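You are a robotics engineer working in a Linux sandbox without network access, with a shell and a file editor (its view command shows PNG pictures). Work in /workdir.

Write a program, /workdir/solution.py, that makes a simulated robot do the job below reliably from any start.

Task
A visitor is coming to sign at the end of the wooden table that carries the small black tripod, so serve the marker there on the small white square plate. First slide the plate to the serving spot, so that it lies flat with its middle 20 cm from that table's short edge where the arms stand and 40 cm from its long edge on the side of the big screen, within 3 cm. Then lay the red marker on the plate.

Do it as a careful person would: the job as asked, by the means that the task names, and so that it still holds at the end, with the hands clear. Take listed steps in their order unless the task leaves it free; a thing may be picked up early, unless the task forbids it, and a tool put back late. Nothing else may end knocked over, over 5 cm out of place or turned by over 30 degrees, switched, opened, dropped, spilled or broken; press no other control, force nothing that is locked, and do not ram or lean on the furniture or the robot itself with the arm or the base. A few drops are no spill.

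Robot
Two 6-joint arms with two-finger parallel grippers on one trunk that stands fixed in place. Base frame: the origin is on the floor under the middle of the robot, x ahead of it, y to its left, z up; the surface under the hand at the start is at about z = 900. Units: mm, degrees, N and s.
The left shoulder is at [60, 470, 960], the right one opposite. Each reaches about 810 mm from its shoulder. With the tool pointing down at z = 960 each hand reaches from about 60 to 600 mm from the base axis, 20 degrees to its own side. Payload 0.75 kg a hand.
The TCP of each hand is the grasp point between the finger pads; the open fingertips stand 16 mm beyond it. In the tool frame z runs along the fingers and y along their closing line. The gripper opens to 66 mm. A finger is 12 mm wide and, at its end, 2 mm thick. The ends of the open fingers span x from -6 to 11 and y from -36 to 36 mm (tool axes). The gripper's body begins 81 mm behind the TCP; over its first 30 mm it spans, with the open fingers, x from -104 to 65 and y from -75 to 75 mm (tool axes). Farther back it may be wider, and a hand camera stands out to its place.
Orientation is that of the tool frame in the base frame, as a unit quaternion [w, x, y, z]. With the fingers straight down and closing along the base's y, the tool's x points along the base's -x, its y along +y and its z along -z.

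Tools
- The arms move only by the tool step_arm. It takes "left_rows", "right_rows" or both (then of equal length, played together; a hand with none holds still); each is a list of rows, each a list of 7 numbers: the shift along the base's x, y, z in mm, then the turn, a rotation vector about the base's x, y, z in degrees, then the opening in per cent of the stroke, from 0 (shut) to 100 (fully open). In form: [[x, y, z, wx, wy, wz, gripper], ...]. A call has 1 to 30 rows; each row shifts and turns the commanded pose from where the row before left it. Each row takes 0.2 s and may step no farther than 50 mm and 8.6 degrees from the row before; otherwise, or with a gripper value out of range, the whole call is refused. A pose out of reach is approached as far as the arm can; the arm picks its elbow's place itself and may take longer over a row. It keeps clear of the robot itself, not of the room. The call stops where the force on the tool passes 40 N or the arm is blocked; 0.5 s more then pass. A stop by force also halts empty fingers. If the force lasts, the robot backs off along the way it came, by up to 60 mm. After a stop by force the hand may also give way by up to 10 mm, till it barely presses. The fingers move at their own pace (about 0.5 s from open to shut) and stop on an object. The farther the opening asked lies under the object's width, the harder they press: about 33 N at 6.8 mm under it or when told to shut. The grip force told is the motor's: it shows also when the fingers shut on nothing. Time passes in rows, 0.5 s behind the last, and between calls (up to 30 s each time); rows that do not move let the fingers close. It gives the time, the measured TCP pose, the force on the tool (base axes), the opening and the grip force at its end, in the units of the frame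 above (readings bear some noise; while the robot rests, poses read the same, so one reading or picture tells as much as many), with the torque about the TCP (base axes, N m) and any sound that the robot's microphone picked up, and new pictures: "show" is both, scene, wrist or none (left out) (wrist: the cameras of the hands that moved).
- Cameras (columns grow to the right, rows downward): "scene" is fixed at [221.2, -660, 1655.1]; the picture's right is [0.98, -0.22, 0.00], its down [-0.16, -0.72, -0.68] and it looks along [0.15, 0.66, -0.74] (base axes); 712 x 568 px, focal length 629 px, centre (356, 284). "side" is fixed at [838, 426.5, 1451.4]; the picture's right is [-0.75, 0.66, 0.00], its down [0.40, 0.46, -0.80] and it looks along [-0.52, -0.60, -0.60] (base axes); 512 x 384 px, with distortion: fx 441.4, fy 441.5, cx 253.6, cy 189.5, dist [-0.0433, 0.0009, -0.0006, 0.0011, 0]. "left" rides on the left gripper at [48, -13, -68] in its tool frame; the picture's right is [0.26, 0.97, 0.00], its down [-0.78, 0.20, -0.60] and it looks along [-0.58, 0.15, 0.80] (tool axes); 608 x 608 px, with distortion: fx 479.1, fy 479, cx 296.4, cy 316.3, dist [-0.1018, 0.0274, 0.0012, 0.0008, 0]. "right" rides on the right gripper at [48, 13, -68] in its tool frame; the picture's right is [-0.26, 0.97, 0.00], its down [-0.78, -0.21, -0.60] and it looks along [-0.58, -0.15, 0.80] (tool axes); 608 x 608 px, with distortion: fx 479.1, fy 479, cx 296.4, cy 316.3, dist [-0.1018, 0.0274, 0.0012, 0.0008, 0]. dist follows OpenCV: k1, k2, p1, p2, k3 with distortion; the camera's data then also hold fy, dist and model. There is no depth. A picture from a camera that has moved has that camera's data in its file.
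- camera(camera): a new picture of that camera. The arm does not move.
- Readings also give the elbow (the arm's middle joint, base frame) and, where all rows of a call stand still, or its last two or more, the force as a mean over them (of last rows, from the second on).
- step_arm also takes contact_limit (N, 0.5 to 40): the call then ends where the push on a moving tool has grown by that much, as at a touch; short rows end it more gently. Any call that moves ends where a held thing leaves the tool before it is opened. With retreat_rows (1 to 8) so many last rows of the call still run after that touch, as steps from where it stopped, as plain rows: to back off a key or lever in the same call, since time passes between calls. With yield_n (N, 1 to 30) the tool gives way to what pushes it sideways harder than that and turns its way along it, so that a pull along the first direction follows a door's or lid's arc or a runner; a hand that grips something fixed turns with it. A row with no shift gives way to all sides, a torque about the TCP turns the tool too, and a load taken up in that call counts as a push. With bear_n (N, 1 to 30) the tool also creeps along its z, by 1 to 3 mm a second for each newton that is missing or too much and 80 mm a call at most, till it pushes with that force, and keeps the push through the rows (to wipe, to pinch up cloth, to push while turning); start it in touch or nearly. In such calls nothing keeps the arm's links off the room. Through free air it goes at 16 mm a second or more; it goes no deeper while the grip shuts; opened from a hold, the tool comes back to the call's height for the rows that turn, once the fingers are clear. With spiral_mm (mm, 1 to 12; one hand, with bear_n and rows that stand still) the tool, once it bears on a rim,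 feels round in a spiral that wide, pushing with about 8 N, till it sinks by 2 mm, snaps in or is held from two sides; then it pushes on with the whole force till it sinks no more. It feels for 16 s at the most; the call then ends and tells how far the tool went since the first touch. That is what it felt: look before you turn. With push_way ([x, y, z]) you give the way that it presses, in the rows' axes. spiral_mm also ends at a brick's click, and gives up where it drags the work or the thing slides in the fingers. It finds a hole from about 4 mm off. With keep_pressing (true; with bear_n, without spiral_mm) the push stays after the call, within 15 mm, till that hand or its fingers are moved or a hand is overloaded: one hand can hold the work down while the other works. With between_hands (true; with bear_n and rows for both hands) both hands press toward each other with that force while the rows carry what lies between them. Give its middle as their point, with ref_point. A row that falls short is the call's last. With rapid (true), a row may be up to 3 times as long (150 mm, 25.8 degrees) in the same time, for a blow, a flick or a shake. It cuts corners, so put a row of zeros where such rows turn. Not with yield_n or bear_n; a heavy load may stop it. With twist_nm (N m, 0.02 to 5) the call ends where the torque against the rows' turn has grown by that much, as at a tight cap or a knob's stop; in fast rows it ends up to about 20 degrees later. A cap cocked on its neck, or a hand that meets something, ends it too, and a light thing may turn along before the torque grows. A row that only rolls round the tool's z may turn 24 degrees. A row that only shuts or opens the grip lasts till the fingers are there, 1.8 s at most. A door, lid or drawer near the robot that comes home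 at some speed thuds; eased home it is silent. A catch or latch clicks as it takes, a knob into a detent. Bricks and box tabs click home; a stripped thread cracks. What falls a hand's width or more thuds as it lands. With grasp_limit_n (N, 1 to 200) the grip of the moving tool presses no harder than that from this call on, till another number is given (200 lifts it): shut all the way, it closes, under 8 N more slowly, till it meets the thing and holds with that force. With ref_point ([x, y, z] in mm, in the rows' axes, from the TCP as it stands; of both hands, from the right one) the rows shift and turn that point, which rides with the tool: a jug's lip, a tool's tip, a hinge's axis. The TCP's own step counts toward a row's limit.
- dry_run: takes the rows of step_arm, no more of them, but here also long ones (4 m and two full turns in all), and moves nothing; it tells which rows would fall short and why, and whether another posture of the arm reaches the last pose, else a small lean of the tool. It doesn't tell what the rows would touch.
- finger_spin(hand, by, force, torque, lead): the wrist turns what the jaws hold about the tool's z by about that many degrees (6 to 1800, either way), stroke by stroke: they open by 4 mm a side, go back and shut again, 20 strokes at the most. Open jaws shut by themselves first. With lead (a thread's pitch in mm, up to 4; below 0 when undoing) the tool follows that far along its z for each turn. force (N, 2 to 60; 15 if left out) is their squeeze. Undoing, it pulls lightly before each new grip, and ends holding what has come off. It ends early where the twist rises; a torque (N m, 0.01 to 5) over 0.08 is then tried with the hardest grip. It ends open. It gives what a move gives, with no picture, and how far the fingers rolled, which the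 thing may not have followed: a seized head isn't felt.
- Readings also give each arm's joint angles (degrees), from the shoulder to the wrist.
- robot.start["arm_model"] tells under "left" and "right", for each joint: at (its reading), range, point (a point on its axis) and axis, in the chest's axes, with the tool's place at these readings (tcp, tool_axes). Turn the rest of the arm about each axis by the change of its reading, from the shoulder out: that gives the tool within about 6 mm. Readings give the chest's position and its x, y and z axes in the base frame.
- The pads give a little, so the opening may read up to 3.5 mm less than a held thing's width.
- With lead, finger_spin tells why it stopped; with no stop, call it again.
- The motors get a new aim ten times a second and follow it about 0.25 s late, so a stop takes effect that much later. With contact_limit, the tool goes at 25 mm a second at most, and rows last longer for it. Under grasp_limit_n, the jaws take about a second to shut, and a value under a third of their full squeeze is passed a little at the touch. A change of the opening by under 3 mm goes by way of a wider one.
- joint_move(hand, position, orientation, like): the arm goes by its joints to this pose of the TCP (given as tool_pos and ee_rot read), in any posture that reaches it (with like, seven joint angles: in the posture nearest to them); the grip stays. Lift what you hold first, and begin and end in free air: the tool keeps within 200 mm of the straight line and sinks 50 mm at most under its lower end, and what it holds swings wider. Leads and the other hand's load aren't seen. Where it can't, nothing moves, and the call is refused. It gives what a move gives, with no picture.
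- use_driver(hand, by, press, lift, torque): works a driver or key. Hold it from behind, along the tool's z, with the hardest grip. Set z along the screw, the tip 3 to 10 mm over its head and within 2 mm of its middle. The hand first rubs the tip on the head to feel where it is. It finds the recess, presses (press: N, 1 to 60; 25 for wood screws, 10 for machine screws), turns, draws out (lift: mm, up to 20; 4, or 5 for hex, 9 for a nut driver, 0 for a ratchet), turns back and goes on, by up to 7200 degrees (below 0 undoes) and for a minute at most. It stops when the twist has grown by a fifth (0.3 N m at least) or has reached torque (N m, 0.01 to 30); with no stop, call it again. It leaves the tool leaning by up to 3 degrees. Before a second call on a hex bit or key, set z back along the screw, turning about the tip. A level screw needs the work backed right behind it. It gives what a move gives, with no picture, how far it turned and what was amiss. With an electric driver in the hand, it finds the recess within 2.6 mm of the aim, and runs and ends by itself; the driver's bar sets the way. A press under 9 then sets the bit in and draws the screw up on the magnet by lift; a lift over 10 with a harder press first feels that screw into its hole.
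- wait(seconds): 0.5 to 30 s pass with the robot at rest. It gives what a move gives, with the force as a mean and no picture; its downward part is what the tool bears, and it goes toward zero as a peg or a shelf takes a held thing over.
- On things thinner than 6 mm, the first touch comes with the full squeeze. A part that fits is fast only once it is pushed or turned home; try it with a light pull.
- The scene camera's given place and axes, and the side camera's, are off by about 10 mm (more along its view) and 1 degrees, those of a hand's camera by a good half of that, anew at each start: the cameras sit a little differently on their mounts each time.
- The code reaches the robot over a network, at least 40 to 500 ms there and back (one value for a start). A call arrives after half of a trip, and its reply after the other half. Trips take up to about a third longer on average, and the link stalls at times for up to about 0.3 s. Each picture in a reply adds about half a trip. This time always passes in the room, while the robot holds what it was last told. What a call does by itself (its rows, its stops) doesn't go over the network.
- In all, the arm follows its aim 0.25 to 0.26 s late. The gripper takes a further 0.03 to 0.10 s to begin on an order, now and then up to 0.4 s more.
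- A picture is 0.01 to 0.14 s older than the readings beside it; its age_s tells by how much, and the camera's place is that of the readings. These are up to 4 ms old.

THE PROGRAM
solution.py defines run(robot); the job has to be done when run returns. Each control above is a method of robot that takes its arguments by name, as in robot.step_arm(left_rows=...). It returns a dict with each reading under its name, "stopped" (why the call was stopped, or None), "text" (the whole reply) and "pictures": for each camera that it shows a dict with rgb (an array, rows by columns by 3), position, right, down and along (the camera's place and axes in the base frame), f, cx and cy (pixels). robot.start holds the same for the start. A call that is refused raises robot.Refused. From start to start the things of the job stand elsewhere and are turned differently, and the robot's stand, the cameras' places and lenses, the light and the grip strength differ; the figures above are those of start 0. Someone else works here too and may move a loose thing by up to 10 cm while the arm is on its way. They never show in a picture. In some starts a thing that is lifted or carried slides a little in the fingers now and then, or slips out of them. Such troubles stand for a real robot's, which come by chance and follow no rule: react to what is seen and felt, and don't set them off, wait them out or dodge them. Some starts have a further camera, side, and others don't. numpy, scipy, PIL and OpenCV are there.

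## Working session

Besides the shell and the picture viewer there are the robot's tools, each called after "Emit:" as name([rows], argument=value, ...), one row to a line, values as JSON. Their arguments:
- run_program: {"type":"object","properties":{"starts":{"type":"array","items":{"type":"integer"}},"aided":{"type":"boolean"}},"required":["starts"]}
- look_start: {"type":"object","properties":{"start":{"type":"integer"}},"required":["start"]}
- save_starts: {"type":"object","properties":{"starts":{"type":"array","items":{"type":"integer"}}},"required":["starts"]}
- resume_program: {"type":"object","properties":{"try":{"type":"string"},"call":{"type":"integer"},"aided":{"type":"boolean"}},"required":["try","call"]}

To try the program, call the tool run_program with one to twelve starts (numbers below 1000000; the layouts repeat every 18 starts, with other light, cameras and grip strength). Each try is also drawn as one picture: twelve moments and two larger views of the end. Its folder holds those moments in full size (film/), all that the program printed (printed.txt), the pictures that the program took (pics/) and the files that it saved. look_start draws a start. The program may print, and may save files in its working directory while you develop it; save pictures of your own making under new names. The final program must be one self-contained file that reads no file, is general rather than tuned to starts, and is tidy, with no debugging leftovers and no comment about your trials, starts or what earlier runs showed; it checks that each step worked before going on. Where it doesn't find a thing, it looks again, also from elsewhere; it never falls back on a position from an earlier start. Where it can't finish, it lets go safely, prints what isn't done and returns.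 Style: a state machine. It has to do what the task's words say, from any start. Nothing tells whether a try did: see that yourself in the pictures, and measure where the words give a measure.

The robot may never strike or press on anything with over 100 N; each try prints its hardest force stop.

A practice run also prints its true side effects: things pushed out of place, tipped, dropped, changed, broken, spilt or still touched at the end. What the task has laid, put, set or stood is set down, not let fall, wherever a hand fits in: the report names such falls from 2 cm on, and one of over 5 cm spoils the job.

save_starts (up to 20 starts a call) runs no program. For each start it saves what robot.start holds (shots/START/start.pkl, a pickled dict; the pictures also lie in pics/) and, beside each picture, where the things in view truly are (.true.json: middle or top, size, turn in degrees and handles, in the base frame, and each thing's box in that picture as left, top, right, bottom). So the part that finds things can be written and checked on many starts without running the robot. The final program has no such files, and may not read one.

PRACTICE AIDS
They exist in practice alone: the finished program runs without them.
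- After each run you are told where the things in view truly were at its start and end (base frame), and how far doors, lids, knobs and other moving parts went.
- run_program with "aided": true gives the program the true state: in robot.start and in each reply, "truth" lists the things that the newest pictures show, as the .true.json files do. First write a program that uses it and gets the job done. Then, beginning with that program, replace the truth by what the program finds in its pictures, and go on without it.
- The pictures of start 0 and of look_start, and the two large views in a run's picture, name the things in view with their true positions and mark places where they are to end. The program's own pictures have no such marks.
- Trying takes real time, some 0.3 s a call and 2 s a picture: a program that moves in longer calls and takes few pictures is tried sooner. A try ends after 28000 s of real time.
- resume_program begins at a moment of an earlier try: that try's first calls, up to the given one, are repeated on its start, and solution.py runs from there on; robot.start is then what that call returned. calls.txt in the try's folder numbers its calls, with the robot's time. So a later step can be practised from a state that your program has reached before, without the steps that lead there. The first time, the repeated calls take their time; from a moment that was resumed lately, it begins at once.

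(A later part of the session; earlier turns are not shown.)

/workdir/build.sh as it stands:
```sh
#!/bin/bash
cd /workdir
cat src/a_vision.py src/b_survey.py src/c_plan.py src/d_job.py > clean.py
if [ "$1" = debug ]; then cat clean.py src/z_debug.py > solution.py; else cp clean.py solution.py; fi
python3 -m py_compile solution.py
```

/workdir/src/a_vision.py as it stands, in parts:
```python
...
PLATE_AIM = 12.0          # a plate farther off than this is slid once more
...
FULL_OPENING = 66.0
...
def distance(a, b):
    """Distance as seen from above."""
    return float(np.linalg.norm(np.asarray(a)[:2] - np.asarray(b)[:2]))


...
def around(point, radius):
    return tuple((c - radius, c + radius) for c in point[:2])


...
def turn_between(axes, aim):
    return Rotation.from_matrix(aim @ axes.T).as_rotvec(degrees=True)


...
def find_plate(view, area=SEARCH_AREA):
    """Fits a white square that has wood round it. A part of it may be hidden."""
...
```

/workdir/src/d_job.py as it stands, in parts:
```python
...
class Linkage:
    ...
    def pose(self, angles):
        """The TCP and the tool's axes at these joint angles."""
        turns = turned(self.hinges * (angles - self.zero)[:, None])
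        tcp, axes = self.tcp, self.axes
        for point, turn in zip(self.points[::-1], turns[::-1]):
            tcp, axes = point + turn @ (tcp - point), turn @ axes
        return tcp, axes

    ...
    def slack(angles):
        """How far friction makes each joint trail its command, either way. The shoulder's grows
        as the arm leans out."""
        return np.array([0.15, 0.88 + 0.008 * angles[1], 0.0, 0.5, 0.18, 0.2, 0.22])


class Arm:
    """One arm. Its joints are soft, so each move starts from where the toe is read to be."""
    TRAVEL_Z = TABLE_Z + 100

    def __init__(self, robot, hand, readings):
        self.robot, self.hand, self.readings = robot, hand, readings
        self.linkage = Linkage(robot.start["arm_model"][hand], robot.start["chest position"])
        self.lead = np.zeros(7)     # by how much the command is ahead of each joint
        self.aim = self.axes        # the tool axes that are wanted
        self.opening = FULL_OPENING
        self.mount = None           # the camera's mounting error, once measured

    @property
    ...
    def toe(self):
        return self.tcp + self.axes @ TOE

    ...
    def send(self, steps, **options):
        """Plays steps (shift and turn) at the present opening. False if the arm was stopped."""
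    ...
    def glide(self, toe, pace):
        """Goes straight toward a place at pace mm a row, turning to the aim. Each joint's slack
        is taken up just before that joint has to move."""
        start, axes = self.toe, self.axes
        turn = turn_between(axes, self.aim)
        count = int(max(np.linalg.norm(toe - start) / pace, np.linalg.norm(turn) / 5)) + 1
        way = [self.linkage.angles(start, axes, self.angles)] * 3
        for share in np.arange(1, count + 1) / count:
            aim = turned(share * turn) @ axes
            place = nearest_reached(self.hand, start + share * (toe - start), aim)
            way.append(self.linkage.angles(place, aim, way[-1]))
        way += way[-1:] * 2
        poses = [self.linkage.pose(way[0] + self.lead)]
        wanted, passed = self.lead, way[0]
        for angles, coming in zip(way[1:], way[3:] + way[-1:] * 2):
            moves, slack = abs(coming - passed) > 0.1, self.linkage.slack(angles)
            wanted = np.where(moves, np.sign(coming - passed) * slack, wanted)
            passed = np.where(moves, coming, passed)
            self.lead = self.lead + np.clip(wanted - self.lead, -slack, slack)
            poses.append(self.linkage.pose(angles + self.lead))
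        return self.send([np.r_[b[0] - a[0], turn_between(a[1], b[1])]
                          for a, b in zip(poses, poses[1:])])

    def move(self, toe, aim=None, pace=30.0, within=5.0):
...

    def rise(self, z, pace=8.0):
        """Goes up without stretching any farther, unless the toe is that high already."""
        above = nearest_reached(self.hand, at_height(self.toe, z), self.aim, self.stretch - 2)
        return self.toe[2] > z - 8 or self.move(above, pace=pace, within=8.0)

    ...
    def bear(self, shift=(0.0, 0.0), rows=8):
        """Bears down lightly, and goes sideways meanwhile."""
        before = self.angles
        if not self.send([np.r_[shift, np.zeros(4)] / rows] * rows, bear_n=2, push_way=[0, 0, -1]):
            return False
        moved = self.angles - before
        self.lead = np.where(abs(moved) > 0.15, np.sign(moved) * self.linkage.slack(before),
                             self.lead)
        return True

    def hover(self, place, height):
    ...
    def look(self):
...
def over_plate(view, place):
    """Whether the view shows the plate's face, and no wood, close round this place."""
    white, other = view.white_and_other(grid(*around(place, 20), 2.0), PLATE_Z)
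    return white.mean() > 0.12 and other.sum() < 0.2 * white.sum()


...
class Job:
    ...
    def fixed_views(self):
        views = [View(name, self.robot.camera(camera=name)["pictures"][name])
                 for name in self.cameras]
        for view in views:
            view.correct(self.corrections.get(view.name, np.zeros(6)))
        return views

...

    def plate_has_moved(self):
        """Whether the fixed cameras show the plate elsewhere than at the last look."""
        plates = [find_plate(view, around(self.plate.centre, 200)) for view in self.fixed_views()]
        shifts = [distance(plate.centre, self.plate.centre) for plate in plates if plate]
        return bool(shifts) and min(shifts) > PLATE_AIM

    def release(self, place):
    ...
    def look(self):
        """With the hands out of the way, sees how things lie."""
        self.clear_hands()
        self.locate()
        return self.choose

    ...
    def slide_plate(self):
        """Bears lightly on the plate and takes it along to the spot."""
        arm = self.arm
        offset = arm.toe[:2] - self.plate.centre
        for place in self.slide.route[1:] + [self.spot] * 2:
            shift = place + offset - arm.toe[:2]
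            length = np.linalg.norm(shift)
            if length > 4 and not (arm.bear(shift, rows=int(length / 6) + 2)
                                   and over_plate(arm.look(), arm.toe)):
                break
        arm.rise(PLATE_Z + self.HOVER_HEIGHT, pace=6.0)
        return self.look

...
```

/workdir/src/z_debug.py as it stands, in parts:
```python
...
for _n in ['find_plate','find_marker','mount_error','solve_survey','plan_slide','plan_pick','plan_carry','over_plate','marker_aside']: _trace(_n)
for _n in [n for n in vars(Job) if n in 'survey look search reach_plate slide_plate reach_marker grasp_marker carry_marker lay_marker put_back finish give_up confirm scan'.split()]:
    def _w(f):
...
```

Emit:
run_program(starts=[11], aided=true)

```text
start 11: the program ran to its end; ended at 185 s after 119 calls; force stops 0; side effects: none; picture: runs/014_start11/film.png
truly, at the start (base frame, mm): coaster with transfer middle [515.0, -254.0, 903.0], turned -38.0 degrees; maple table top top [500.0, -210.0, 900.0], turned -90.0 degrees; red marker middle [706.0, 130.0, 907.0], turned -74.0 degrees; depth camera middle [504.0, 137.0, 919.0], turned -74.0 degrees; marker cap middle [648.0, 113.0, 907.0], turned -74.0 degrees; delivery slip middle [522.0, 422.0, 900.0], its own corners [[479.0, 523.0, 900.0], [505.0, 314.0, 901.0], [565.0, 321.0, 901.0], [539.0, 530.0, 900.0]], 100% lying open; table tripod second leg middle [717.0, -261.0, 940.0], turned to -0.0 degrees (shut 0.0, open 48.0)
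truly, at the end (base frame, mm): coaster with transfer middle [548.0, -54.0, 903.0], turned -35.0 degrees; maple table top top [500.0, -210.0, 900.0], turned -90.0 degrees; red marker middle [553.0, -65.0, 913.0], turned -138.0 degrees; depth camera middle [504.0, 137.0, 919.0], turned -74.0 degrees; delivery slip middle [522.0, 422.0, 900.0], its own corners [[479.0, 523.0, 900.0], [505.0, 314.0, 901.0], [565.0, 321.0, 901.0], [539.0, 530.0, 900.0]], 100% lying open; marker cap middle [513.0, -21.0, 913.0], turned -138.0 degrees; wireless keyboard middle [593.0, 470.0, 907.0], turned -87.0 degrees; keypad zero key middle [705.0, 284.0, 921.0], slid to -0.0 (shut 0.0, open 4.0); keypad point key middle [705.0, 255.0, 921.0], slid to -0.0 (shut 0.0, open 4.0); keypad ent key middle [704.0, 236.0, 921.0], slid to -0.0 (shut 0.0, open 4.0); table tripod second leg middle [717.0, -261.0, 940.0], turned to -0.0 degrees (shut 0.0, open 48.0); right key middle [706.0, 318.0, 921.0], slid to -0.0 (shut 0.0, open 4.0); down key middle [707.0, 337.0, 921.0], slid to -0.0 (shut 0.0, open 4.0); left key middle [707.0, 356.0, 921.0], slid to -0.0 (shut 0.0, open 4.0); right ctrl key middle [708.0, 387.0, 921.0], slid to -0.0 (shut 0.0, open 4.0); keypad two key middle [729.0, 273.0, 921.0], slid to -0.0 (shut 0.0, open 4.0)
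truly, parts that move: table tripod second leg turns from 0 (shut) to 48 (open) degrees: -0 at the start, -0 to -0 on the way, -0 at the end; keypad zero key slides from 0 (shut) to 4 (open) mm: -0 at the start, -0 to -0 on the way, -0 at the end; keypad point key slides from 0 (shut) to 4 (open) mm: -0 at the start, -0 to -0 on the way, -0 at the end; keypad ent key slides from 0 (shut) to 4 (open) mm: -0 at the start, -0 to -0 on the way, -0 at the end; right key slides from 0 (shut) to 4 (open) mm: -0 at the start, -0 to -0 on the way, -0 at the end; down key slides from 0 (shut) to 4 (open) mm: -0 at the start, -0 to -0 on the way, -0 at the end; left key slides from 0 (shut) to 4 (open) mm: -0 at the start, -0 to -0 on the way, -0 at the end; right ctrl key slides from 0 (shut) to 4 (open) mm: -0 at the start, -0 to -0 on the way, -0 at the end
e=[590.1   7.7 945.8] F=[-11.  10.   1.] w=13.0  
  101 t=160.9 l n=11 d=[-43. -60.  -4.] g=0  -> toe=[548.5 -49.9 941.9] F=[-22.  24.  -4.] w=13.0  
STATE lay_marker
  102 camera {'camera': 'scene'} P=[548.0, -54.0, 903.0]/-35 M=[555.0, -60.0, 948.0]/-138
  103 camera {'camera': 'side'} P=[548.0, -54.0, 903.0]/-35 M=[555.0, -60.0, 948.0]/-138
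     find_plate scene [545.5 -61. ] 55
     find_plate side [545.5 -58. ] 55
  104 camera {'camera': 'left'} P=[548.0, -54.0, 903.0]/-35 M=[555.0, -60.0, 948.0]/-138
     over_plate left -> True
  105 t=163.5 l n=8 d=[ -2.  -0. -29.] g=0  -> toe=[546.4 -52.4 919.4] F=[ 4. -2.  6.] w=13.0  
  106 t=164.9 l n=4 d=[0. 0. 0.] g=0  -> toe=[546.1 -53.  917.9] F=[ 6. -5.  5.] w=13.6  
  107 t=167.1 l n=8 d=[0. 0. 0.] g=0 B -> toe=[546.4 -53.6 906.5] F=[ 6. -6.  9.] w=13.6  
  108 t=169.2 l n=8 d=[0. 0. 0.] g=0 B -> toe=[547.3 -54.5 906.5] F=[ 6. -6. 10.] w=13.6  
  109 t=170.6 l n=2 d=[0. 0. 0.] g=29  -> toe=[547.8 -54.6 906.8] F=[ 10. -10.   3.] w=18.5  
  110 t=172.2 l n=2 d=[0. 0. 0.] g=36  -> toe=[547.9 -54.8 906.8] F=[ 10. -10.   2.] w=23.7  
  111 t=173.8 l n=2 d=[0. 0. 0.] g=48  -> toe=[547.9 -54.9 906.9] F=[ 10. -10.   1.] w=31.6  
  112 t=176.4 l n=10 d=[-9.  9. 61.] g=48  -> toe=[535.9 -44.8 921.1] F=[ 8. -8. -6.] w=31.6  
  113 t=178.3 l n=7 d=[ 4. -0. 18.] g=48  -> toe=[539.5 -46.3 938.8] F=[ 14. -16.  -2.] w=31.6  
STATE look
  114 t=180.5 l n=8 d=[-24.  26.  59.] g=48  -> toe=[ 520.7  -24.5 1006.1] F=[ 17. -18.   1.] w=31.6  
  115 t=184.5 l n=17 d=[-186.  304.   45.] g=100  -> toe=[ 322.6  287.5 1077.6] F=[ 13. -12.   7.] w=65.6  
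  116 camera {'camera': 'scene'} P=[548.0, -54.0, 903.0]/-35 M=[553.0, -65.0, 913.0]/-138
  117 camera {'camera': 'side'} P=[548.0, -54.0, 903.0]/-35 M=[553.0, -65.0, 913.0]/-138
  118 camera {'camera': 'left'} P=[548.0, -54.0, 903.0]/-35 M=[553.0, -65.0, 913.0]/-138
  119 camera {'camera': 'right'} P=[548.0, -54.0, 903.0]/-35 M=[553.0, -65.0, 913.0]/-138
     find_plate scene [543. -59.] 55
     find_plate side [543. -59.] 55
     find_plate left [537. -74.] 55
     find_plate right [561. -44.] 50
     find_marker scene [534.6 -55.2] -47
     find_marker side [535.7 -60.8] -48
     find_marker left -> None
     find_marker right [565.2 -36.3] -52
     find_marker scene [538.2 -58.4] -47
     find_marker side [538.6 -57.3] -47
     find_marker left -> None
     find_marker right [558.5 -42.5] -52
STATE finish
Done: the plate lies 5 mm from the spot, the marker 4 mm from its middle.
```

```bash
cd /workdir && grep -v "find_\|mount_" runs/014_start11/printed.txt | cut -c1-150 | sed -n 1,140p
```

```text
STATE survey
  1 camera {'camera': 'scene'} P=[515.0, -254.0, 903.0]/-38 M=[706.0, 130.0, 907.0]/-74
  2 camera {'camera': 'side'} P=[515.0, -254.0, 903.0]/-38 M=[706.0, 130.0, 907.0]/-74
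  3 camera {'camera': 'left'} P=[515.0, -254.0, 903.0]/-38 M=[706.0, 130.0, 907.0]/-74
  4 camera {'camera': 'right'} P=[515.0, -254.0, 903.0]/-38 M=[706.0, 130.0, 907.0]/-74
     solve_survey  -> (([546.4, -54.7]), {'scene': ([-4.6,  7.4,  3. ,  0.5, -0.9, -1. ]), 'side': ([-2.2,  3.9,  5.4,  0.2,  0.3, -0.4]), 'left': ([ 
STATE look
  5 t=6.5 l n=12 d=[ 55. 183.  12.] g=100  -> toe=[ 322.4  284.8 1063.2] F=[ 13. -10.   7.] w=65.8  
  6 t=9.4 r n=12 d=[  22. -105.  -22.] g=100  -> toe=[ 320.7 -286.9 1057.9] F=[12. 10.  7.] w=65.9  
  7 camera {'camera': 'scene'} P=[515.0, -254.0, 903.0]/-38 M=[706.0, 130.0, 907.0]/-74
  8 camera {'camera': 'side'} P=[515.0, -254.0, 903.0]/-38 M=[706.0, 130.0, 907.0]/-74
  9 camera {'camera': 'left'} P=[515.0, -254.0, 903.0]/-38 M=[706.0, 130.0, 907.0]/-74
  10 camera {'camera': 'right'} P=[515.0, -254.0, 903.0]/-38 M=[706.0, 130.0, 907.0]/-74
STATE reach_plate
     plan_slide  -> Slide(hold=Hold(hand='right', heading=40.492641119540046, lean=33, opening=24.0), route=[([ 513., -260.]), ([ 529.7, -157.4]), ([5
  11 t=15.1 r n=11 d=[124. -29. -66.] g=100  -> toe=[ 451.2 -312.   998.5] F=[-2. -0.  6.] w=65.9  
  12 camera {'camera': 'right'} P=[515.0, -254.0, 903.0]/-38 M=[706.0, 130.0, 907.0]/-74
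  13 t=18.6 r n=14 d=[ 71.  64. -57.] g=36  -> toe=[ 519.  -253.2  936. ] F=[-13.  -7.   0.] w=24.3  
  14 camera {'camera': 'right'} P=[500.0, -302.0, 903.0]/-35 M=[706.0, 130.0, 907.0]/-74
     over_plate right -> False
STATE look
  15 t=20.9 r n=8 d=[-3. -1. 80.] g=36  -> toe=[ 521.5 -250.6  995.8] F=[ 0. -0. -9.] w=24.3  
  16 t=23.9 r n=12 d=[-194.  -33.   52.] g=100  -> toe=[ 320.2 -287.7 1066.5] F=[ 3.  1. -8.] w=65.6  
  17 camera {'camera': 'scene'} P=[500.0, -302.0, 903.0]/-35 M=[706.0, 130.0, 907.0]/-74
  18 camera {'camera': 'side'} P=[500.0, -302.0, 903.0]/-35 M=[706.0, 130.0, 907.0]/-74
  19 camera {'camera': 'left'} P=[500.0, -302.0, 903.0]/-35 M=[706.0, 130.0, 907.0]/-74
  20 camera {'camera': 'right'} P=[500.0, -302.0, 903.0]/-35 M=[706.0, 130.0, 907.0]/-74
STATE reach_plate
     plan_slide  -> Slide(hold=Hold(hand='right', heading=40.492641119540046, lean=33, opening=24.0), route=[([ 498., -308.]), ([ 522.2, -181.4]), ([5
  21 t=29.6 r n=11 d=[112. -77. -74.] g=100  -> toe=[ 434.8 -358.  1000.7] F=[0. 0. 7.] w=65.6  
  22 camera {'camera': 'right'} P=[500.0, -302.0, 903.0]/-35 M=[706.0, 130.0, 907.0]/-74
  23 t=33.2 r n=14 d=[ 72.  59. -59.] g=36  -> toe=[ 504.9 -304.6  935.2] F=[-13.  -5.   0.] w=23.7  
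  24 camera {'camera': 'right'} P=[500.0, -302.0, 903.0]/-35 M=[706.0, 130.0, 907.0]/-74
     over_plate right -> True
  25 t=35.5 r n=8 d=[ -6.   2. -25.] g=36  -> toe=[ 502.9 -301.1  917.1] F=[ 1. -1.  7.] w=23.7  
  26 t=37.6 r n=8 d=[0. 0. 0.] g=36 B -> toe=[ 503.1 -300.6  911.1] F=[ 0. -2.  6.] w=23.7  
  27 t=39.8 r n=8 d=[0. 0. 0.] g=36 B -> toe=[ 503.9 -300.3  908.1] F=[ 3. -0.  9.] w=23.8  
  28 t=42.0 r n=8 d=[0. 0. 0.] g=36 B -> toe=[ 503.8 -300.   907.8] F=[5. 1. 8.] w=23.4  
  29 camera {'camera': 'right'} P=[500.0, -302.0, 903.0]/-35 M=[706.0, 130.0, 907.0]/-74
     over_plate right -> True
STATE slide_plate
  30 t=47.2 r n=23 d=[ 24. 127.   0.] g=36 B -> toe=[ 532.5 -179.2  907.4] F=[-13. -12.   8.] w=23.2  
  31 camera {'camera': 'right'} P=[529.0, -185.0, 903.0]/-36 M=[706.0, 130.0, 907.0]/-74
     over_plate right -> True
  32 t=52.7 r n=24 d=[ 20. 132.   0.] g=36 B -> toe=[553.7 -47.4 906.5] F=[-16. -18.   6.] w=23.1  
  33 camera {'camera': 'right'} P=[549.0, -62.0, 903.0]/-36 M=[706.0, 130.0, 907.0]/-74
     over_plate right -> True
  34 t=55.4 r n=10 d=[-11. -13.  50.] g=36  -> toe=[535.8 -55.2 913.9] F=[ 3.  3. -7.] w=23.5  
  35 t=57.8 r n=9 d=[11.  0. 32.] g=36  -> toe=[546.3 -52.6 943.6] F=[12. 11. -2.] w=23.5  
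STATE look
  36 t=60.0 r n=8 d=[-26. -21.  47.] g=36  -> toe=[522.2 -70.7 993.7] F=[10. 10. -2.] w=23.5  
  37 t=63.6 r n=15 d=[-193. -211.   58.] g=100  -> toe=[ 321.7 -285.5 1077.1] F=[12.  9.  6.] w=65.7  
  38 camera {'camera': 'scene'} P=[543.0, -65.0, 903.0]/-35 M=[706.0, 130.0, 907.0]/-74
  39 camera {'camera': 'side'} P=[543.0, -65.0, 903.0]/-35 M=[706.0, 130.0, 907.0]/-74
  40 camera {'camera': 'left'} P=[543.0, -65.0, 903.0]/-35 M=[706.0, 130.0, 907.0]/-74
  41 camera {'camera': 'right'} P=[543.0, -65.0, 903.0]/-35 M=[706.0, 130.0, 907.0]/-74
STATE reach_plate
     plan_slide  -> Slide(hold=Hold(hand='right', heading=40.492641119540046, lean=33, opening=24.0), route=[([540. , -69.5]), ([543.2, -62.1]), ([546
  42 t=69.6 r n=13 d=[154. 166. -82.] g=100  -> toe=[ 479.4 -122.1  993.8] F=[-14. -12.  -3.] w=65.7  
  43 camera {'camera': 'right'} P=[543.0, -65.0, 903.0]/-35 M=[706.0, 130.0, 907.0]/-74
  44 t=73.0 r n=13 d=[ 62.  60. -60.] g=36  -> toe=[544.3 -61.9 930.5] F=[-18. -16.  -3.] w=24.4  
  45 t=74.6 r n=5 d=[-1.  1. 33.] g=36  -> toe=[544.1 -61.2 937.2] F=[10.  8. -4.] w=24.4  
  46 camera {'camera': 'right'} P=[543.0, -65.0, 903.0]/-35 M=[706.0, 130.0, 907.0]/-74
     over_plate right -> True
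  47 t=76.8 r n=8 d=[ -4.  -1. -53.] g=36  -> toe=[540.5 -60.2 917.2] F=[-1. -2.  5.] w=24.4  
  48 t=79.0 r n=8 d=[0. 0. 0.] g=36 B -> toe=[540.7 -59.7 907. ] F=[5. 2. 7.] w=24.4  
  49 t=81.2 r n=8 d=[0. 0. 0.] g=36 B -> toe=[541.  -59.2 906.7] F=[-0. -0.  6.] w=24.3  
  50 camera {'camera': 'right'} P=[543.0, -65.0, 903.0]/-35 M=[706.0, 130.0, 907.0]/-74
     over_plate right -> True
STATE slide_plate
  51 t=82.4 r n=3 d=[3. 7. 0.] g=36 B -> toe=[545.5 -53.7 906.7] F=[-17. -16.   6.] w=23.8  
  52 camera {'camera': 'right'} P=[546.0, -61.0, 903.0]/-35 M=[706.0, 130.0, 907.0]/-74
     over_plate right -> True
  53 t=83.7 r n=3 d=[2. 9. 0.] g=36 B -> toe=[550.2 -45.7 906.5] F=[-16. -17.   8.] w=24.0  
  54 camera {'camera': 'right'} P=[546.0, -60.0, 903.0]/-35 M=[706.0, 130.0, 907.0]/-74
     over_plate right -> True
  55 t=86.4 r n=10 d=[-8. -7. 58.] g=36  -> toe=[535.3 -51.6 915.3] F=[ 1. -0. -9.] w=24.2  
  56 t=88.6 r n=8 d=[ 7. -5. 23.] g=36  -> toe=[541.1 -54.  940.7] F=[ 1.  2. -9.] w=24.2  
STATE look
  57 t=90.8 r n=8 d=[-19. -16.  58.] g=36  -> toe=[ 525.5  -66.4 1000.5] F=[-1.  1. -8.] w=24.2  
  58 t=94.4 r n=15 d=[-198. -216.   43.] g=100  -> toe=[ 322.6 -288.5 1073.5] F=[12. 10.  4.] w=66.0  
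  59 camera {'camera': 'scene'} P=[541.0, -62.0, 903.0]/-35 M=[706.0, 130.0, 907.0]/-74
  60 camera {'camera': 'side'} P=[541.0, -62.0, 903.0]/-35 M=[706.0, 130.0, 907.0]/-74
  61 camera {'camera': 'left'} P=[541.0, -62.0, 903.0]/-35 M=[706.0, 130.0, 907.0]/-74
  62 camera {'camera': 'right'} P=[541.0, -62.0, 903.0]/-35 M=[706.0, 130.0, 907.0]/-74
STATE reach_plate
     plan_slide  -> Slide(hold=Hold(hand='right', heading=40.492641119540046, lean=33, opening=24.0), route=[([537. , -66.5]), ([541.7, -60.6]), ([546
  63 t=100.3 r n=13 d=[150. 172. -78.] g=100  -> toe=[ 475.4 -120.3  990.4] F=[-13. -11.  -2.] w=66.0  
  64 camera {'camera': 'right'} P=[541.0, -62.0, 903.0]/-35 M=[706.0, 130.0, 907.0]/-74
  65 t=103.8 r n=13 d=[ 63.  58. -56.] g=36  -> toe=[539.2 -60.2 935.3] F=[-18. -17.  -4.] w=23.9  
  66 camera {'camera': 'right'} P=[541.0, -62.0, 903.0]/-35 M=[706.0, 130.0, 907.0]/-74
     over_plate right -> True
  67 t=106.1 r n=8 d=[ -2.  -2. -25.] g=36  -> toe=[537.6 -60.3 913.9] F=[-2. -1.  6.] w=23.9  
  68 t=108.3 r n=8 d=[0. 0. 0.] g=36 B -> toe=[538.9 -59.  906.6] F=[ 6.  5. 10.] w=23.7  
  69 t=110.5 r n=8 d=[0. 0. 0.] g=36 B -> toe=[539.5 -58.4 906.5] F=[ 8.  6. 12.] w=23.7  
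  70 camera {'camera': 'right'} P=[542.0, -61.0, 903.0]/-35 M=[706.0, 130.0, 907.0]/-74
     over_plate right -> True
STATE slide_plate
  71 t=111.8 r n=3 d=[5. 6. 0.] g=36 B -> toe=[542.9 -55.  906.8] F=[-17. -16.   2.] w=23.7  
  72 camera {'camera': 'right'} P=[543.0, -60.0, 903.0]/-35 M=[706.0, 130.0, 907.0]/-74
     over_plate right -> True
  73 t=113.0 r n=3 d=[6. 8. 0.] g=36 B -> toe=[550.6 -46.4 906.7] F=[-17. -17.   6.] w=23.7  
  74 camera {'camera': 'right'} P=[549.0, -53.0, 903.0]/-35 M=[706.0, 130.0, 907.0]/-74
     over_plate right -> True
  75 t=115.7 r n=10 d=[-11. -10.  51.] g=36  -> toe=[537.9 -55.5 916.2] F=[ 2.  1. -8.] w=23.7  
  76 t=117.9 r n=8 d=[ 8.  1. 30.] g=36  -> toe=[543.2 -52.  942.6] F=[ 1.  1. -8.] w=23.7  
STATE look
  77 t=120.1 r n=8 d=[-24. -21.  48.] g=36  -> toe=[521.6 -70.3 997.9] F=[10.  8. -4.] w=23.7  
  78 t=123.7 r n=15 d=[-192. -211.   53.] g=100  -> toe=[ 327.9 -285.8 1074.4] F=[12. 11.  5.] w=65.9  
  79 camera {'camera': 'scene'} P=[548.0, -54.0, 903.0]/-35 M=[706.0, 130.0, 907.0]/-74
  80 camera {'camera': 'side'} P=[548.0, -54.0, 903.0]/-35 M=[706.0, 130.0, 907.0]/-74
  81 camera {'camera': 'left'} P=[548.0, -54.0, 903.0]/-35 M=[706.0, 130.0, 907.0]/-74
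  82 camera {'camera': 'right'} P=[548.0, -54.0, 903.0]/-35 M=[706.0, 130.0, 907.0]/-74
STATE reach_marker
     plan_pick  -> Pick(hold=Hold(hand='left', heading=-19.313945454521587, lean=48, opening=66.0), toe=([692.8, 124.5, 900. ]), ahead=0, lay_heading=
  83 t=130.2 l n=15 d=[ 271. -128.  -74.] g=100  -> toe=[602.8 157.2 984.7] F=[-12.   8.   1.] w=65.8  
  84 camera {'camera': 'left'} P=[548.0, -54.0, 903.0]/-35 M=[706.0, 130.0, 907.0]/-74
  85 t=133.5 l n=13 d=[ 89. -21. -43.] g=100  -> toe=[689.3 134.  939.9] F=[-21.  12.  -2.] w=65.8  
  86 t=135.0 l n=5 d=[ 3. -1.  7.] g=100  -> toe=[693.5 134.5 945.8] F=[-15.   9.   1.] w=65.8  
  87 camera {'camera': 'left'} P=[548.0, -54.0, 903.0]/-35 M=[706.0, 130.0, 907.0]/-74
  88 t=136.9 l n=6 d=[ -4.  -6. -21.] g=100  -> toe=[691.4 126.5 930.8] F=[ 6. -2.  7.] w=65.8  
  89 camera {'camera': 'left'} P=[548.0, -54.0, 903.0]/-35 M=[706.0, 130.0, 907.0]/-74
  90 t=139.2 l n=8 d=[  4.   7. -20.] g=100  -> toe=[694.8 131.  910.4] F=[ 1. -0.  5.] w=65.8  
  91 t=141.4 l n=8 d=[0. 0. 0.] g=100 B -> toe=[695.4 131.1 900.2] F=[ 3. -3.  8.] w=65.7  
  92 t=143.6 l n=8 d=[0. 0. 0.] g=100 B -> toe=[695.8 130.8 899.9] F=[ 3. -3.  8.] w=65.7  
  93 camera {'camera': 'left'} P=[548.0, -54.0, 903.0]/-35 M=[706.0, 130.0, 907.0]/-74
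     marker_aside left -> -5.696599131693199
  94 camera {'camera': 'scene'} P=[548.0, -54.0, 903.0]/-35 M=[706.0, 130.0, 907.0]/-74
  95 camera {'camera': 'side'} P=[548.0, -54.0, 903.0]/-35 M=[706.0, 130.0, 907.0]/-74
STATE grasp_marker
  96 t=148.0 l n=4 d=[0. 0. 0.] g=0  -> toe=[696.9 131.4 899.8] F=[ 8. -7.  9.] w=13.0  
STATE carry_marker
     plan_carry  -> [(([692.8, 124.5, 942. ]), -19.313945454521587), (([672.8, 124.5, 942. ]), (-21.62632623118557)), (([630.1,  63.3, 942. ]), (-30.2
  97 t=150.9 l n=10 d=[-11.   6.  72.] g=0  -> toe=[685.8 139.5 937.6] F=[ 29. -16.  -1.] w=13.0  
  98 t=152.7 l n=6 d=[-11. -12.   5.] g=0  -> toe=[674.4 126.7 941.3] F=[ 19. -12.  -2.] w=13.0  
  99 t=155.3 l n=10 d=[-41. -56.   0.] g=0  -> toe=[632.7  70.2 941.8] F=[ 28. -21.  -0.] w=13.0  
  100 t=158.1 l n=11 d=[-40. -62. -23.] g=0  -> toe=[590.1   7.7 945.8] F=[-11.  10.   1.] w=13.0  
  101 t=160.9 l n=11 d=[-43. -60.  -4.] g=0  -> toe=[548.5 -49.9 941.9] F=[-22.  24.  -4.] w=13.0  
STATE lay_marker
  102 camera {'camera': 'scene'} P=[548.0, -54.0, 903.0]/-35 M=[555.0, -60.0, 948.0]/-138
```

View /workdir/runs/014_start11/film.png

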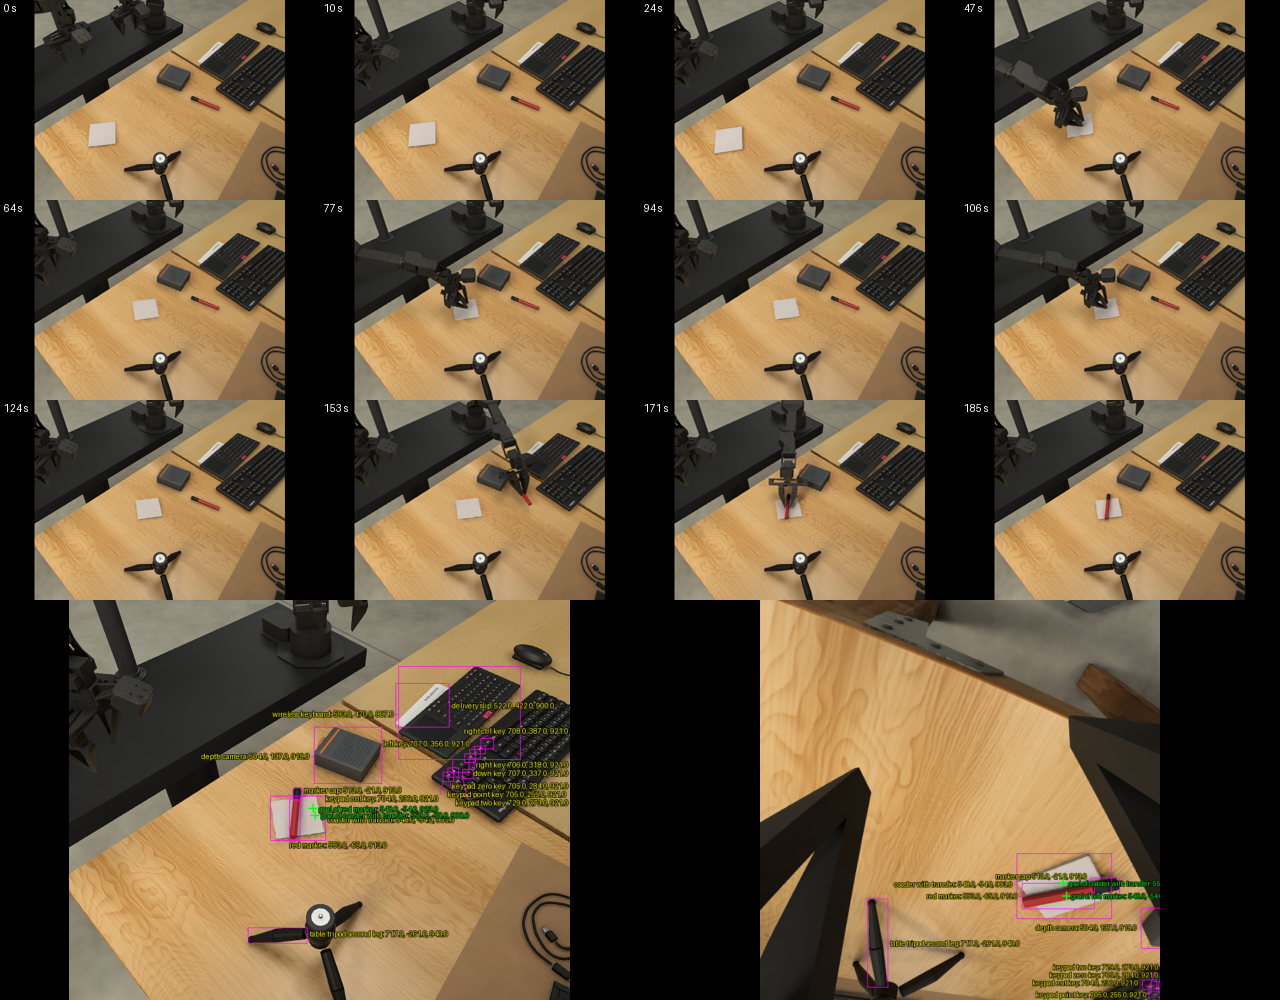

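```bash
cd /workdir && python3 - <<'E'
def sub(path, a, b):
    s=open(path).read(); assert s.count(a)==1, (s.count(a),a); open(path,'w').write(s.replace(a,b))
D='src/d_job.py'
sub(D,'''        self.opening = FULL_OPENING
        self.mount = None ''','''        self.opening = FULL_OPENING
        self.touching = False
        self.mount = None ''')
sub(D,'''        return self.send([np.r_[b[0] - a[0], turn_between(a[1], b[1])]
                          for a, b in zip(poses, poses[1:])])
''','''        return self.send([step_between(a, b) for a, b in zip(poses, poses[1:])])
''')
sub(D,'''class Arm:
''','''def step_between(pose, other):
    return np.r_[other[0] - pose[0], turn_between(pose[1], other[1])]


class Arm:
''')
sub(D,'''    def rise(self, z, pace=8.0):
        """Goes up without stretching any farther, unless the toe is that high already."""
''','''    def lift_off(self):
        """Lifts the toe from a surface by the shoulder alone, so that it does not drag."""
        shoulder, z = np.eye(7)[1], self.toe[2]
        step = step_between(self.linkage.pose(self.angles),
                            self.linkage.pose(self.angles - 0.5 * shoulder))
        self.touching = False
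        for rows in (5, 2, 2, 2, 2, 2):
            if not self.send([step] * rows + [np.zeros(6)]) or self.toe[2] > z + 6:
                break
        self.lead = -shoulder * self.linkage.slack(self.angles)

    def rise(self, z, pace=8.0):
        """Goes up without stretching any farther, unless the toe is that high already."""
        if self.touching:
            self.lift_off()
''')
sub(D,'''        before = self.angles
        if not self.send([np.r_[shift, np.zeros(4)] / rows] * rows, bear_n=2, push_way=[0, 0, -1]):
            return False
        moved = self.angles - before
        self.lead = np.where(abs(moved) > 0.15, np.sign(moved) * self.linkage.slack(before),
                             self.lead)
        return True
''','''        self.touching = True
        return self.send([np.r_[shift, np.zeros(4)] / rows] * rows, bear_n=2, push_way=[0, 0, -1])
''')
sub(D,'''    def plate_has_moved(self):
        """Whether the fixed cameras show the plate elsewhere than at the last look."""
        plates = [find_plate(view, around(self.plate.centre, 200)) for view in self.fixed_views()]
        shifts = [distance(plate.centre, self.plate.centre) for plate in plates if plate]
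        return bool(shifts) and min(shifts) > PLATE_AIM
''','''    def plate_near(self, place):
        """The plate's middle as the fixed cameras show it past a hand, or None."""
        plates = [find_plate(view, around(place, 200)) for view in self.fixed_views()]
        return min((plate.centre for plate in plates if plate),
                   key=lambda centre: distance(centre, place), default=None)

    def plate_has_moved(self):
        centre = self.plate_near(self.plate.centre)
        return centre is not None and distance(centre, self.plate.centre) > PLATE_AIM
''')
sub(D,'''        offset = arm.toe[:2] - self.plate.centre
        for place in self.slide.route[1:] + [self.spot] * 2:
            shift = place + offset - arm.toe[:2]
            length = np.linalg.norm(shift)
            if length > 4 and not (arm.bear(shift, rows=int(length / 6) + 2)
                                   and over_plate(arm.look(), arm.toe)):
                break
''','''        centre = self.plate.centre
        for place in self.slide.route[1:] + [self.spot] * 3:
            length, offset = distance(place, centre), arm.toe[:2] - centre
            if length < 5:
                continue
            if not (arm.bear(place - centre, rows=int(length / 6) + 3)
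                    and over_plate(arm.look(), arm.toe)):
                break
            centre = self.plate_near(place)
            if centre is None or distance(centre, arm.toe[:2] - offset) > 30:
                centre = arm.toe[:2] - offset
''')
E
sed -i 's/for _n in \[n for n in vars(Job) if n in/for _n in [n for n in vars(Job) if n in/' src/z_debug.py
cat > rep.py <<'E'
"""compact report of runs: python3 rep.py 015 [-v]"""
import sys,glob,re
for d in sorted(glob.glob(f'runs/{sys.argv[1]}*')):
    L=open(d+'/printed.txt').read().splitlines()
    st=' '.join(l.split()[1].replace('_plate','P').replace('_marker','M') for l in L if l.startswith('STATE'))
    print(d[5:],'|',st)
    for l in L:
        if not l.startswith((' ','STATE')) or 'pop' in l or 'thud' in l or 'REACH' in l or '-> False' in l or 'aside left -> None' in l: print('     ',l[:170])
E
./build.sh debug
```

```text
(no output)
```

Emit:
run_program(starts=[7,2], aided=true)

```text
start 7: the program ran to its end; ended at 313 s after 169 calls; force stops 0; side effects: none; picture: runs/015_start7/film.png
truly, at the start (base frame, mm): coaster with transfer middle [607.0, -216.0, 903.0], turned -21.0 degrees; maple table top top [500.0, -110.0, 900.0], turned -90.0 degrees; red marker middle [706.0, 230.0, 907.0], turned -74.0 degrees; depth camera middle [504.0, 237.0, 919.0], turned -74.0 degrees; marker cap middle [648.0, 213.0, 907.0], turned -74.0 degrees
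truly, at the end (base frame, mm): coaster with transfer middle [603.0, -228.0, 903.0], turned -14.0 degrees; maple table top top [500.0, -110.0, 900.0], turned -90.0 degrees; red marker middle [706.0, 230.0, 907.0], turned -74.0 degrees; depth camera middle [504.0, 237.0, 919.0], turned -74.0 degrees; delivery slip middle [522.0, 522.0, 900.0], its own corners [[480.0, 622.0, 900.0], [505.0, 414.0, 901.0], [565.0, 421.0, 901.0], [539.0, 630.0, 900.0]], 100% lying open; marker cap middle [648.0, 213.0, 907.0], turned -74.0 degrees; keypad ent key middle [704.0, 336.0, 921.0], slid to -0.0 (shut 0.0, open 4.0); keypad point key middle [705.0, 355.0, 921.0], slid to -0.0 (shut 0.0, open 4.0); keypad zero key middle [705.0, 383.0, 921.0], slid to -0.0 (shut 0.0, open 4.0); wireless keyboard middle [593.0, 570.0, 907.0], turned -87.0 degrees; table tripod second leg middle [717.0, -161.0, 940.0], turned to -0.0 degrees (shut 0.0, open 48.0); keypad tab key middle [728.0, 335.0, 921.0], slid to -0.0 (shut 0.0, open 4.0); keypad three key middle [728.0, 354.0, 921.0], slid to -0.0 (shut 0.0, open 4.0)
truly, parts that move: table tripod second leg turns from 0 (shut) to 48 (open) degrees: -0 at the start, -0 to -0 on the way, -0 at the end; keypad ent key slides from 0 (shut) to 4 (open) mm: -0 at the start, -0 to -0 on the way, -0 at the end; keypad point key slides from 0 (shut) to 4 (open) mm: -0 at the start, -0 to -0 on the way, -0 at the end; keypad zero key slides from 0 (shut) to 4 (open) mm: -0 at the start, -0 to -0 on the way, -0 at the end; right key slides from 0 (shut) to 4 (open) mm: -0 at the start, -0 to -0 on the way, -0 at the end; keypad tab key slides from 0 (shut) to 4 (open) mm: -0 at the start, -0 to -0 on the way, -0 at the end; keypad three key slides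 from 0 (shut) to 4 (open) mm: -0 at the start, -0 to -0 on the way, -0 at the end; down key slides from 0 (shut) to 4 (open) mm: -0 at the start, -0 to -0 on the way, -0 at the end
54604744, lean=48, opening=24.0), route=[([ 603., -227.]), ([576.2, -88.6]), ([549.4,  49.8])])
  151 t=282.0 r n=14 d=[204. -23. -82.] g=100  -> toe=[ 532.1 -300.2  994.4] F=[ 0. -0.  7.] w=66.0  
  152 camera {'camera': 'right'} P=[603.0, -227.0, 903.0]/-15 M=[706.0, 230.0, 907.0]/-74
     find_plate right [ 600. -230.] 80
  153 t=285.9 r n=14 d=[ 70.  73. -53.] g=36  -> toe=[ 601.3 -229.7  935.1] F=[-16.  -6.   0.] w=24.5  
  154 camera {'camera': 'right'} P=[603.0, -227.0, 903.0]/-15 M=[706.0, 230.0, 907.0]/-74
     over_plate right -> True
  155 t=288.6 r n=8 d=[ -6.  -1. -25.] g=36  -> toe=[ 598.2 -229.3  915.8] F=[ 3. -0.  6.] w=24.5  
  156 t=290.9 r n=8 d=[0. 0. 0.] g=36 B -> toe=[ 599.4 -228.8  905.2] F=[ 1. -1.  8.] w=24.3  
  157 t=293.2 r n=8 d=[0. 0. 0.] g=36 B -> toe=[ 599.5 -228.8  905. ] F=[3. 0. 9.] w=24.3  
  158 camera {'camera': 'right'} P=[603.0, -227.0, 903.0]/-15 M=[706.0, 230.0, 907.0]/-74
     over_plate right -> True
STATE slide_plate
  159 t=299.4 r n=26 d=[-27. 138.   0.] g=36 B -> toe=[572.3 -98.5 898.8] F=[-15. -12.   4.] w=24.7  
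  160 camera {'camera': 'right'} P=[603.0, -228.0, 903.0]/-14 M=[706.0, 230.0, 907.0]/-74
     over_plate right -> False
  161 t=301.6 r n=6 d=[ 1.  1. 27.] g=36  -> toe=[571.1 -94.1 900.5] F=[ 6.  3. -4.] w=24.7  
  162 t=302.9 r n=3 d=[ 1.  0. 11.] g=36  -> toe=[571.7 -94.3 905.9] F=[ 4.  2. -8.] w=24.7  
  163 t=305.6 r n=10 d=[ 2. -1. 35.] g=36  -> toe=[574.1 -90.7 941.1] F=[-0.  0. -9.] w=24.7  
STATE look
  164 t=307.8 r n=7 d=[-1. -1. 59.] g=36  -> toe=[ 575.6  -91.7 1001.6] F=[-1.  2. -8.] w=24.7  
  165 t=311.5 r n=15 d=[-246. -186.   43.] g=100  -> toe=[ 324.  -283.8 1072.3] F=[13.  9.  6.] w=66.0  
  166 camera {'camera': 'scene'} P=[603.0, -228.0, 903.0]/-14 M=[706.0, 230.0, 907.0]/-74
  167 camera {'camera': 'side'} P=[603.0, -228.0, 903.0]/-14 M=[706.0, 230.0, 907.0]/-74
  168 camera {'camera': 'left'} P=[603.0, -228.0, 903.0]/-14 M=[706.0, 230.0, 907.0]/-74
  169 camera {'camera': 'right'} P=[603.0, -228.0, 903.0]/-14 M=[706.0, 230.0, 907.0]/-74
     find_plate scene [ 603. -227.] 75
     find_plate side [ 603. -230.] 75
     find_plate left -> None
     find_plate right [ 597. -218.] 80
     find_marker scene [689.4 225.6] 16
     find_marker side [687.3 224.4] 16
     find_marker left [705.8 229. ] 15
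     find_marker right [672.5 236.9] 31
STATE give_up
Not done: the plate is not known to lie at the serving spot.
Not done: the marker is not known to lie on the middle of the plate.

start 2: the program ran to its end; ended at 126 s after 88 calls; force stops 0; side effects: none; picture: runs/015_start2/film.png
truly, at the start (base frame, mm): coaster with transfer middle [413.0, -74.0, 903.0], turned -28.0 degrees; maple table top top [400.0, -110.0, 900.0], turned -90.0 degrees; red marker middle [606.0, 230.0, 907.0], turned -74.0 degrees; depth camera middle [404.0, 237.0, 919.0], turned -74.0 degrees; marker cap middle [548.0, 213.0, 907.0], turned -74.0 degrees; table tripod second leg middle [617.0, -161.0, 940.0], turned to -0.0 degrees (shut 0.0, open 48.0); keypad ent key middle [604.0, 336.0, 921.0], slid to -0.0 (shut 0.0, open 4.0); keypad point key middle [605.0, 355.0, 921.0], slid to -0.0 (shut 0.0, open 4.0); keypad tab key middle [628.0, 335.0, 921.0], slid to -0.0 (shut 0.0, open 4.0); keypad zero key middle [605.0, 383.0, 921.0], slid to -0.0 (shut 0.0, open 4.0); table tripod middle [677.0, -125.0, 1007.0], turned -90.0 degrees; delivery slip middle [422.0, 522.0, 900.0], its own corners [[380.0, 622.0, 900.0], [405.0, 414.0, 901.0], [465.0, 421.0, 901.0], [439.0, 630.0, 900.0]], 100% lying open; keypad three key middle [628.0, 354.0, 921.0], slid to -0.0 (shut 0.0, open 4.0); table tripod first leg middle [669.0, -56.0, 940.0], turned to -0.0 degrees (shut 0.0, open 48.0); keypad two key middle [629.0, 373.0, 921.0], slid to -0.0 (shut 0.0, open 4.0); keypad sum key middle [651.0, 335.0, 921.0], slid to -0.0 (shut 0.0, open 4.0)
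truly, at the end (base frame, mm): coaster with transfer middle [451.0, 45.0, 903.0], turned -31.0 degrees; maple table top top [400.0, -110.0, 900.0], turned -90.0 degrees; red marker middle [453.0, 40.0, 913.0], turned -146.0 degrees; depth camera middle [404.0, 237.0, 919.0], turned -74.0 degrees; marker cap middle [419.0, 90.0, 913.0], turned -146.0 degrees; delivery slip middle [422.0, 522.0, 900.0], its own corners [[380.0, 622.0, 900.0], [405.0, 414.0, 901.0], [465.0, 421.0, 901.0], [439.0, 630.0, 900.0]], 100% lying open; keypad ent key middle [604.0, 336.0, 921.0], slid to -0.0 (shut 0.0, open 4.0); keypad point key middle [605.0, 355.0, 921.0], slid to -0.0 (shut 0.0, open 4.0); keypad zero key middle [605.0, 383.0, 921.0], slid to -0.0 (shut 0.0, open 4.0); keypad tab key middle [628.0, 335.0, 921.0], slid to -0.0 (shut 0.0, open 4.0); table tripod second leg middle [617.0, -161.0, 940.0], turned to -0.0 degrees (shut 0.0, open 48.0); keypad three key middle [628.0, 354.0, 921.0], slid to -0.0 (shut 0.0, open 4.0); right key middle [606.0, 418.0, 921.0], slid to -0.0 (shut 0.0, open 4.0); keypad two key middle [629.0, 373.0, 921.0], slid to -0.0 (shut 0.0, open 4.0); down key middle [607.0, 437.0, 921.0], slid to -0.0 (shut 0.0, open 4.0); keypad one key middle [629.0, 392.0, 921.0], slid to -0.0 (shut 0.0, open 4.0)
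truly, parts that move: table tripod second leg turns from 0 (shut) to 48 (open) degrees: -0 at the start, -0 to -0 on the way, -0 at the end; keypad ent key slides from 0 (shut) to 4 (open) mm: -0 at the start, -0 to -0 on the way, -0 at the end; keypad point key slides from 0 (shut) to 4 (open) mm: -0 at the start, -0 to -0 on the way, -0 at the end; keypad tab key slides from 0 (shut) to 4 (open) mm: -0 at the start, -0 to -0 on the way, -0 at the end; keypad zero key slides from 0 (shut) to 4 (open) mm: -0 at the start, -0 to -0 on the way, -0 at the end; keypad three key slides from 0 (shut) to 4 (open) mm: -0 at the start, -0 to -0 on the way, -0 at the end; table tripod first leg turns from 0 (shut) to 48 (open) degrees: -0 at the start, -0 to -0 on the way, -0 at the end; keypad two key slides from 0 (shut) to 4 (open) mm: -0 at the start, -0 to -0 on the way, -0 at the end
.0]/-31 M=[454.0, 40.0, 943.0]/-151
  69 camera {'camera': 'side'} P=[451.0, 46.0, 903.0]/-31 M=[454.0, 40.0, 943.0]/-151
     find_plate scene [451.   45.5] 60
     find_plate side [451.   42.5] 60
  70 camera {'camera': 'left'} P=[451.0, 46.0, 903.0]/-31 M=[454.0, 40.0, 943.0]/-151
     over_plate left -> True
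  71 t=100.5 l n=7 d=[ -4.   2. -20.] g=0  -> toe=[446.6  46.4 921.5] F=[ 3. -2.  6.] w=13.0  
  72 t=102.3 l n=4 d=[0. 0. 0.] g=0  -> toe=[445.9  47.3 919.8] F=[-3.  4.  1.] w=13.7  
  73 t=104.5 l n=8 d=[0. 0. 0.] g=0 B -> toe=[446.6  46.8 912.2] F=[ 3. -2.  6.] w=13.7  
  74 t=106.6 l n=8 d=[0. 0. 0.] g=0 B -> toe=[446.6  46.6 908.3] F=[ 1. -2.  7.] w=13.7  
  75 t=108.7 l n=8 d=[0. 0. 0.] g=0 B -> toe=[446.6  46.1 906.6] F=[ 0. -0.  8.] w=13.7  
  76 t=110.9 l n=8 d=[0. 0. 0.] g=0 B -> toe=[446.7  46.  906.4] F=[ 3. -3.  8.] w=13.7  
  77 t=112.0 l n=2 d=[0. 0. 0.] g=29  -> toe=[446.   46.7 904.4] F=[ 2. -3.  6.] w=18.4  
  78 t=113.0 l n=2 d=[0. 0. 0.] g=36  -> toe=[445.8  46.9 903.8] F=[-1.  3.  4.] w=23.4  
  79 t=114.5 l n=2 d=[0. 0. 0.] g=48  -> toe=[445.6  46.6 903.9] F=[-2.  1. -1.] w=31.7  
  80 t=116.3 l n=6 d=[ 1. -1. 25.] g=48  -> toe=[445.7  46.  906.2] F=[ 16. -16.  -2.] w=31.7  
  81 t=117.4 l n=3 d=[ 0. -0. 10.] g=48  -> toe=[445.8  46.  915.8] F=[ 11. -11.  -2.] w=31.7  
  82 t=119.8 l n=9 d=[ 1. -1. 27.] g=48  -> toe=[446.6  44.6 938.1] F=[ -1.   1. -10.] w=31.7  
STATE look
  83 t=121.9 l n=8 d=[-1.  1. 62.] g=48  -> toe=[447.1  42.4 997.6] F=[-0.  1. -9.] w=31.7  
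  84 t=125.3 l n=14 d=[-120.  243.   48.] g=100  -> toe=[ 323.3  287.6 1072.4] F=[12. -8.  5.] w=65.6  
  85 camera {'camera': 'scene'} P=[451.0, 45.0, 903.0]/-31 M=[453.0, 40.0, 913.0]/-146
  86 camera {'camera': 'side'} P=[451.0, 45.0, 903.0]/-31 M=[453.0, 40.0, 913.0]/-146
  87 camera {'camera': 'left'} P=[451.0, 45.0, 903.0]/-31 M=[453.0, 40.0, 913.0]/-146
  88 camera {'camera': 'right'} P=[451.0, 45.0, 903.0]/-31 M=[453.0, 40.0, 913.0]/-146
     find_plate scene [450.  46.] 60
     find_plate side [450.  43.] 60
     find_plate left [453.  58.] 60
     find_plate right -> None
     find_marker scene [439.9  47.4] -57
     find_marker side [439.3  56.2] -56
     find_marker left [448.3  61.2] -56
     find_marker right -> None
     find_marker scene [443.4  52.2] -56
     find_marker side [442.9  52.8] -56
     find_marker left [444.2  67.5] -56
     find_marker right -> None
STATE finish
Done: the plate lies 3 mm from the spot, the marker 3 mm from its middle.
```

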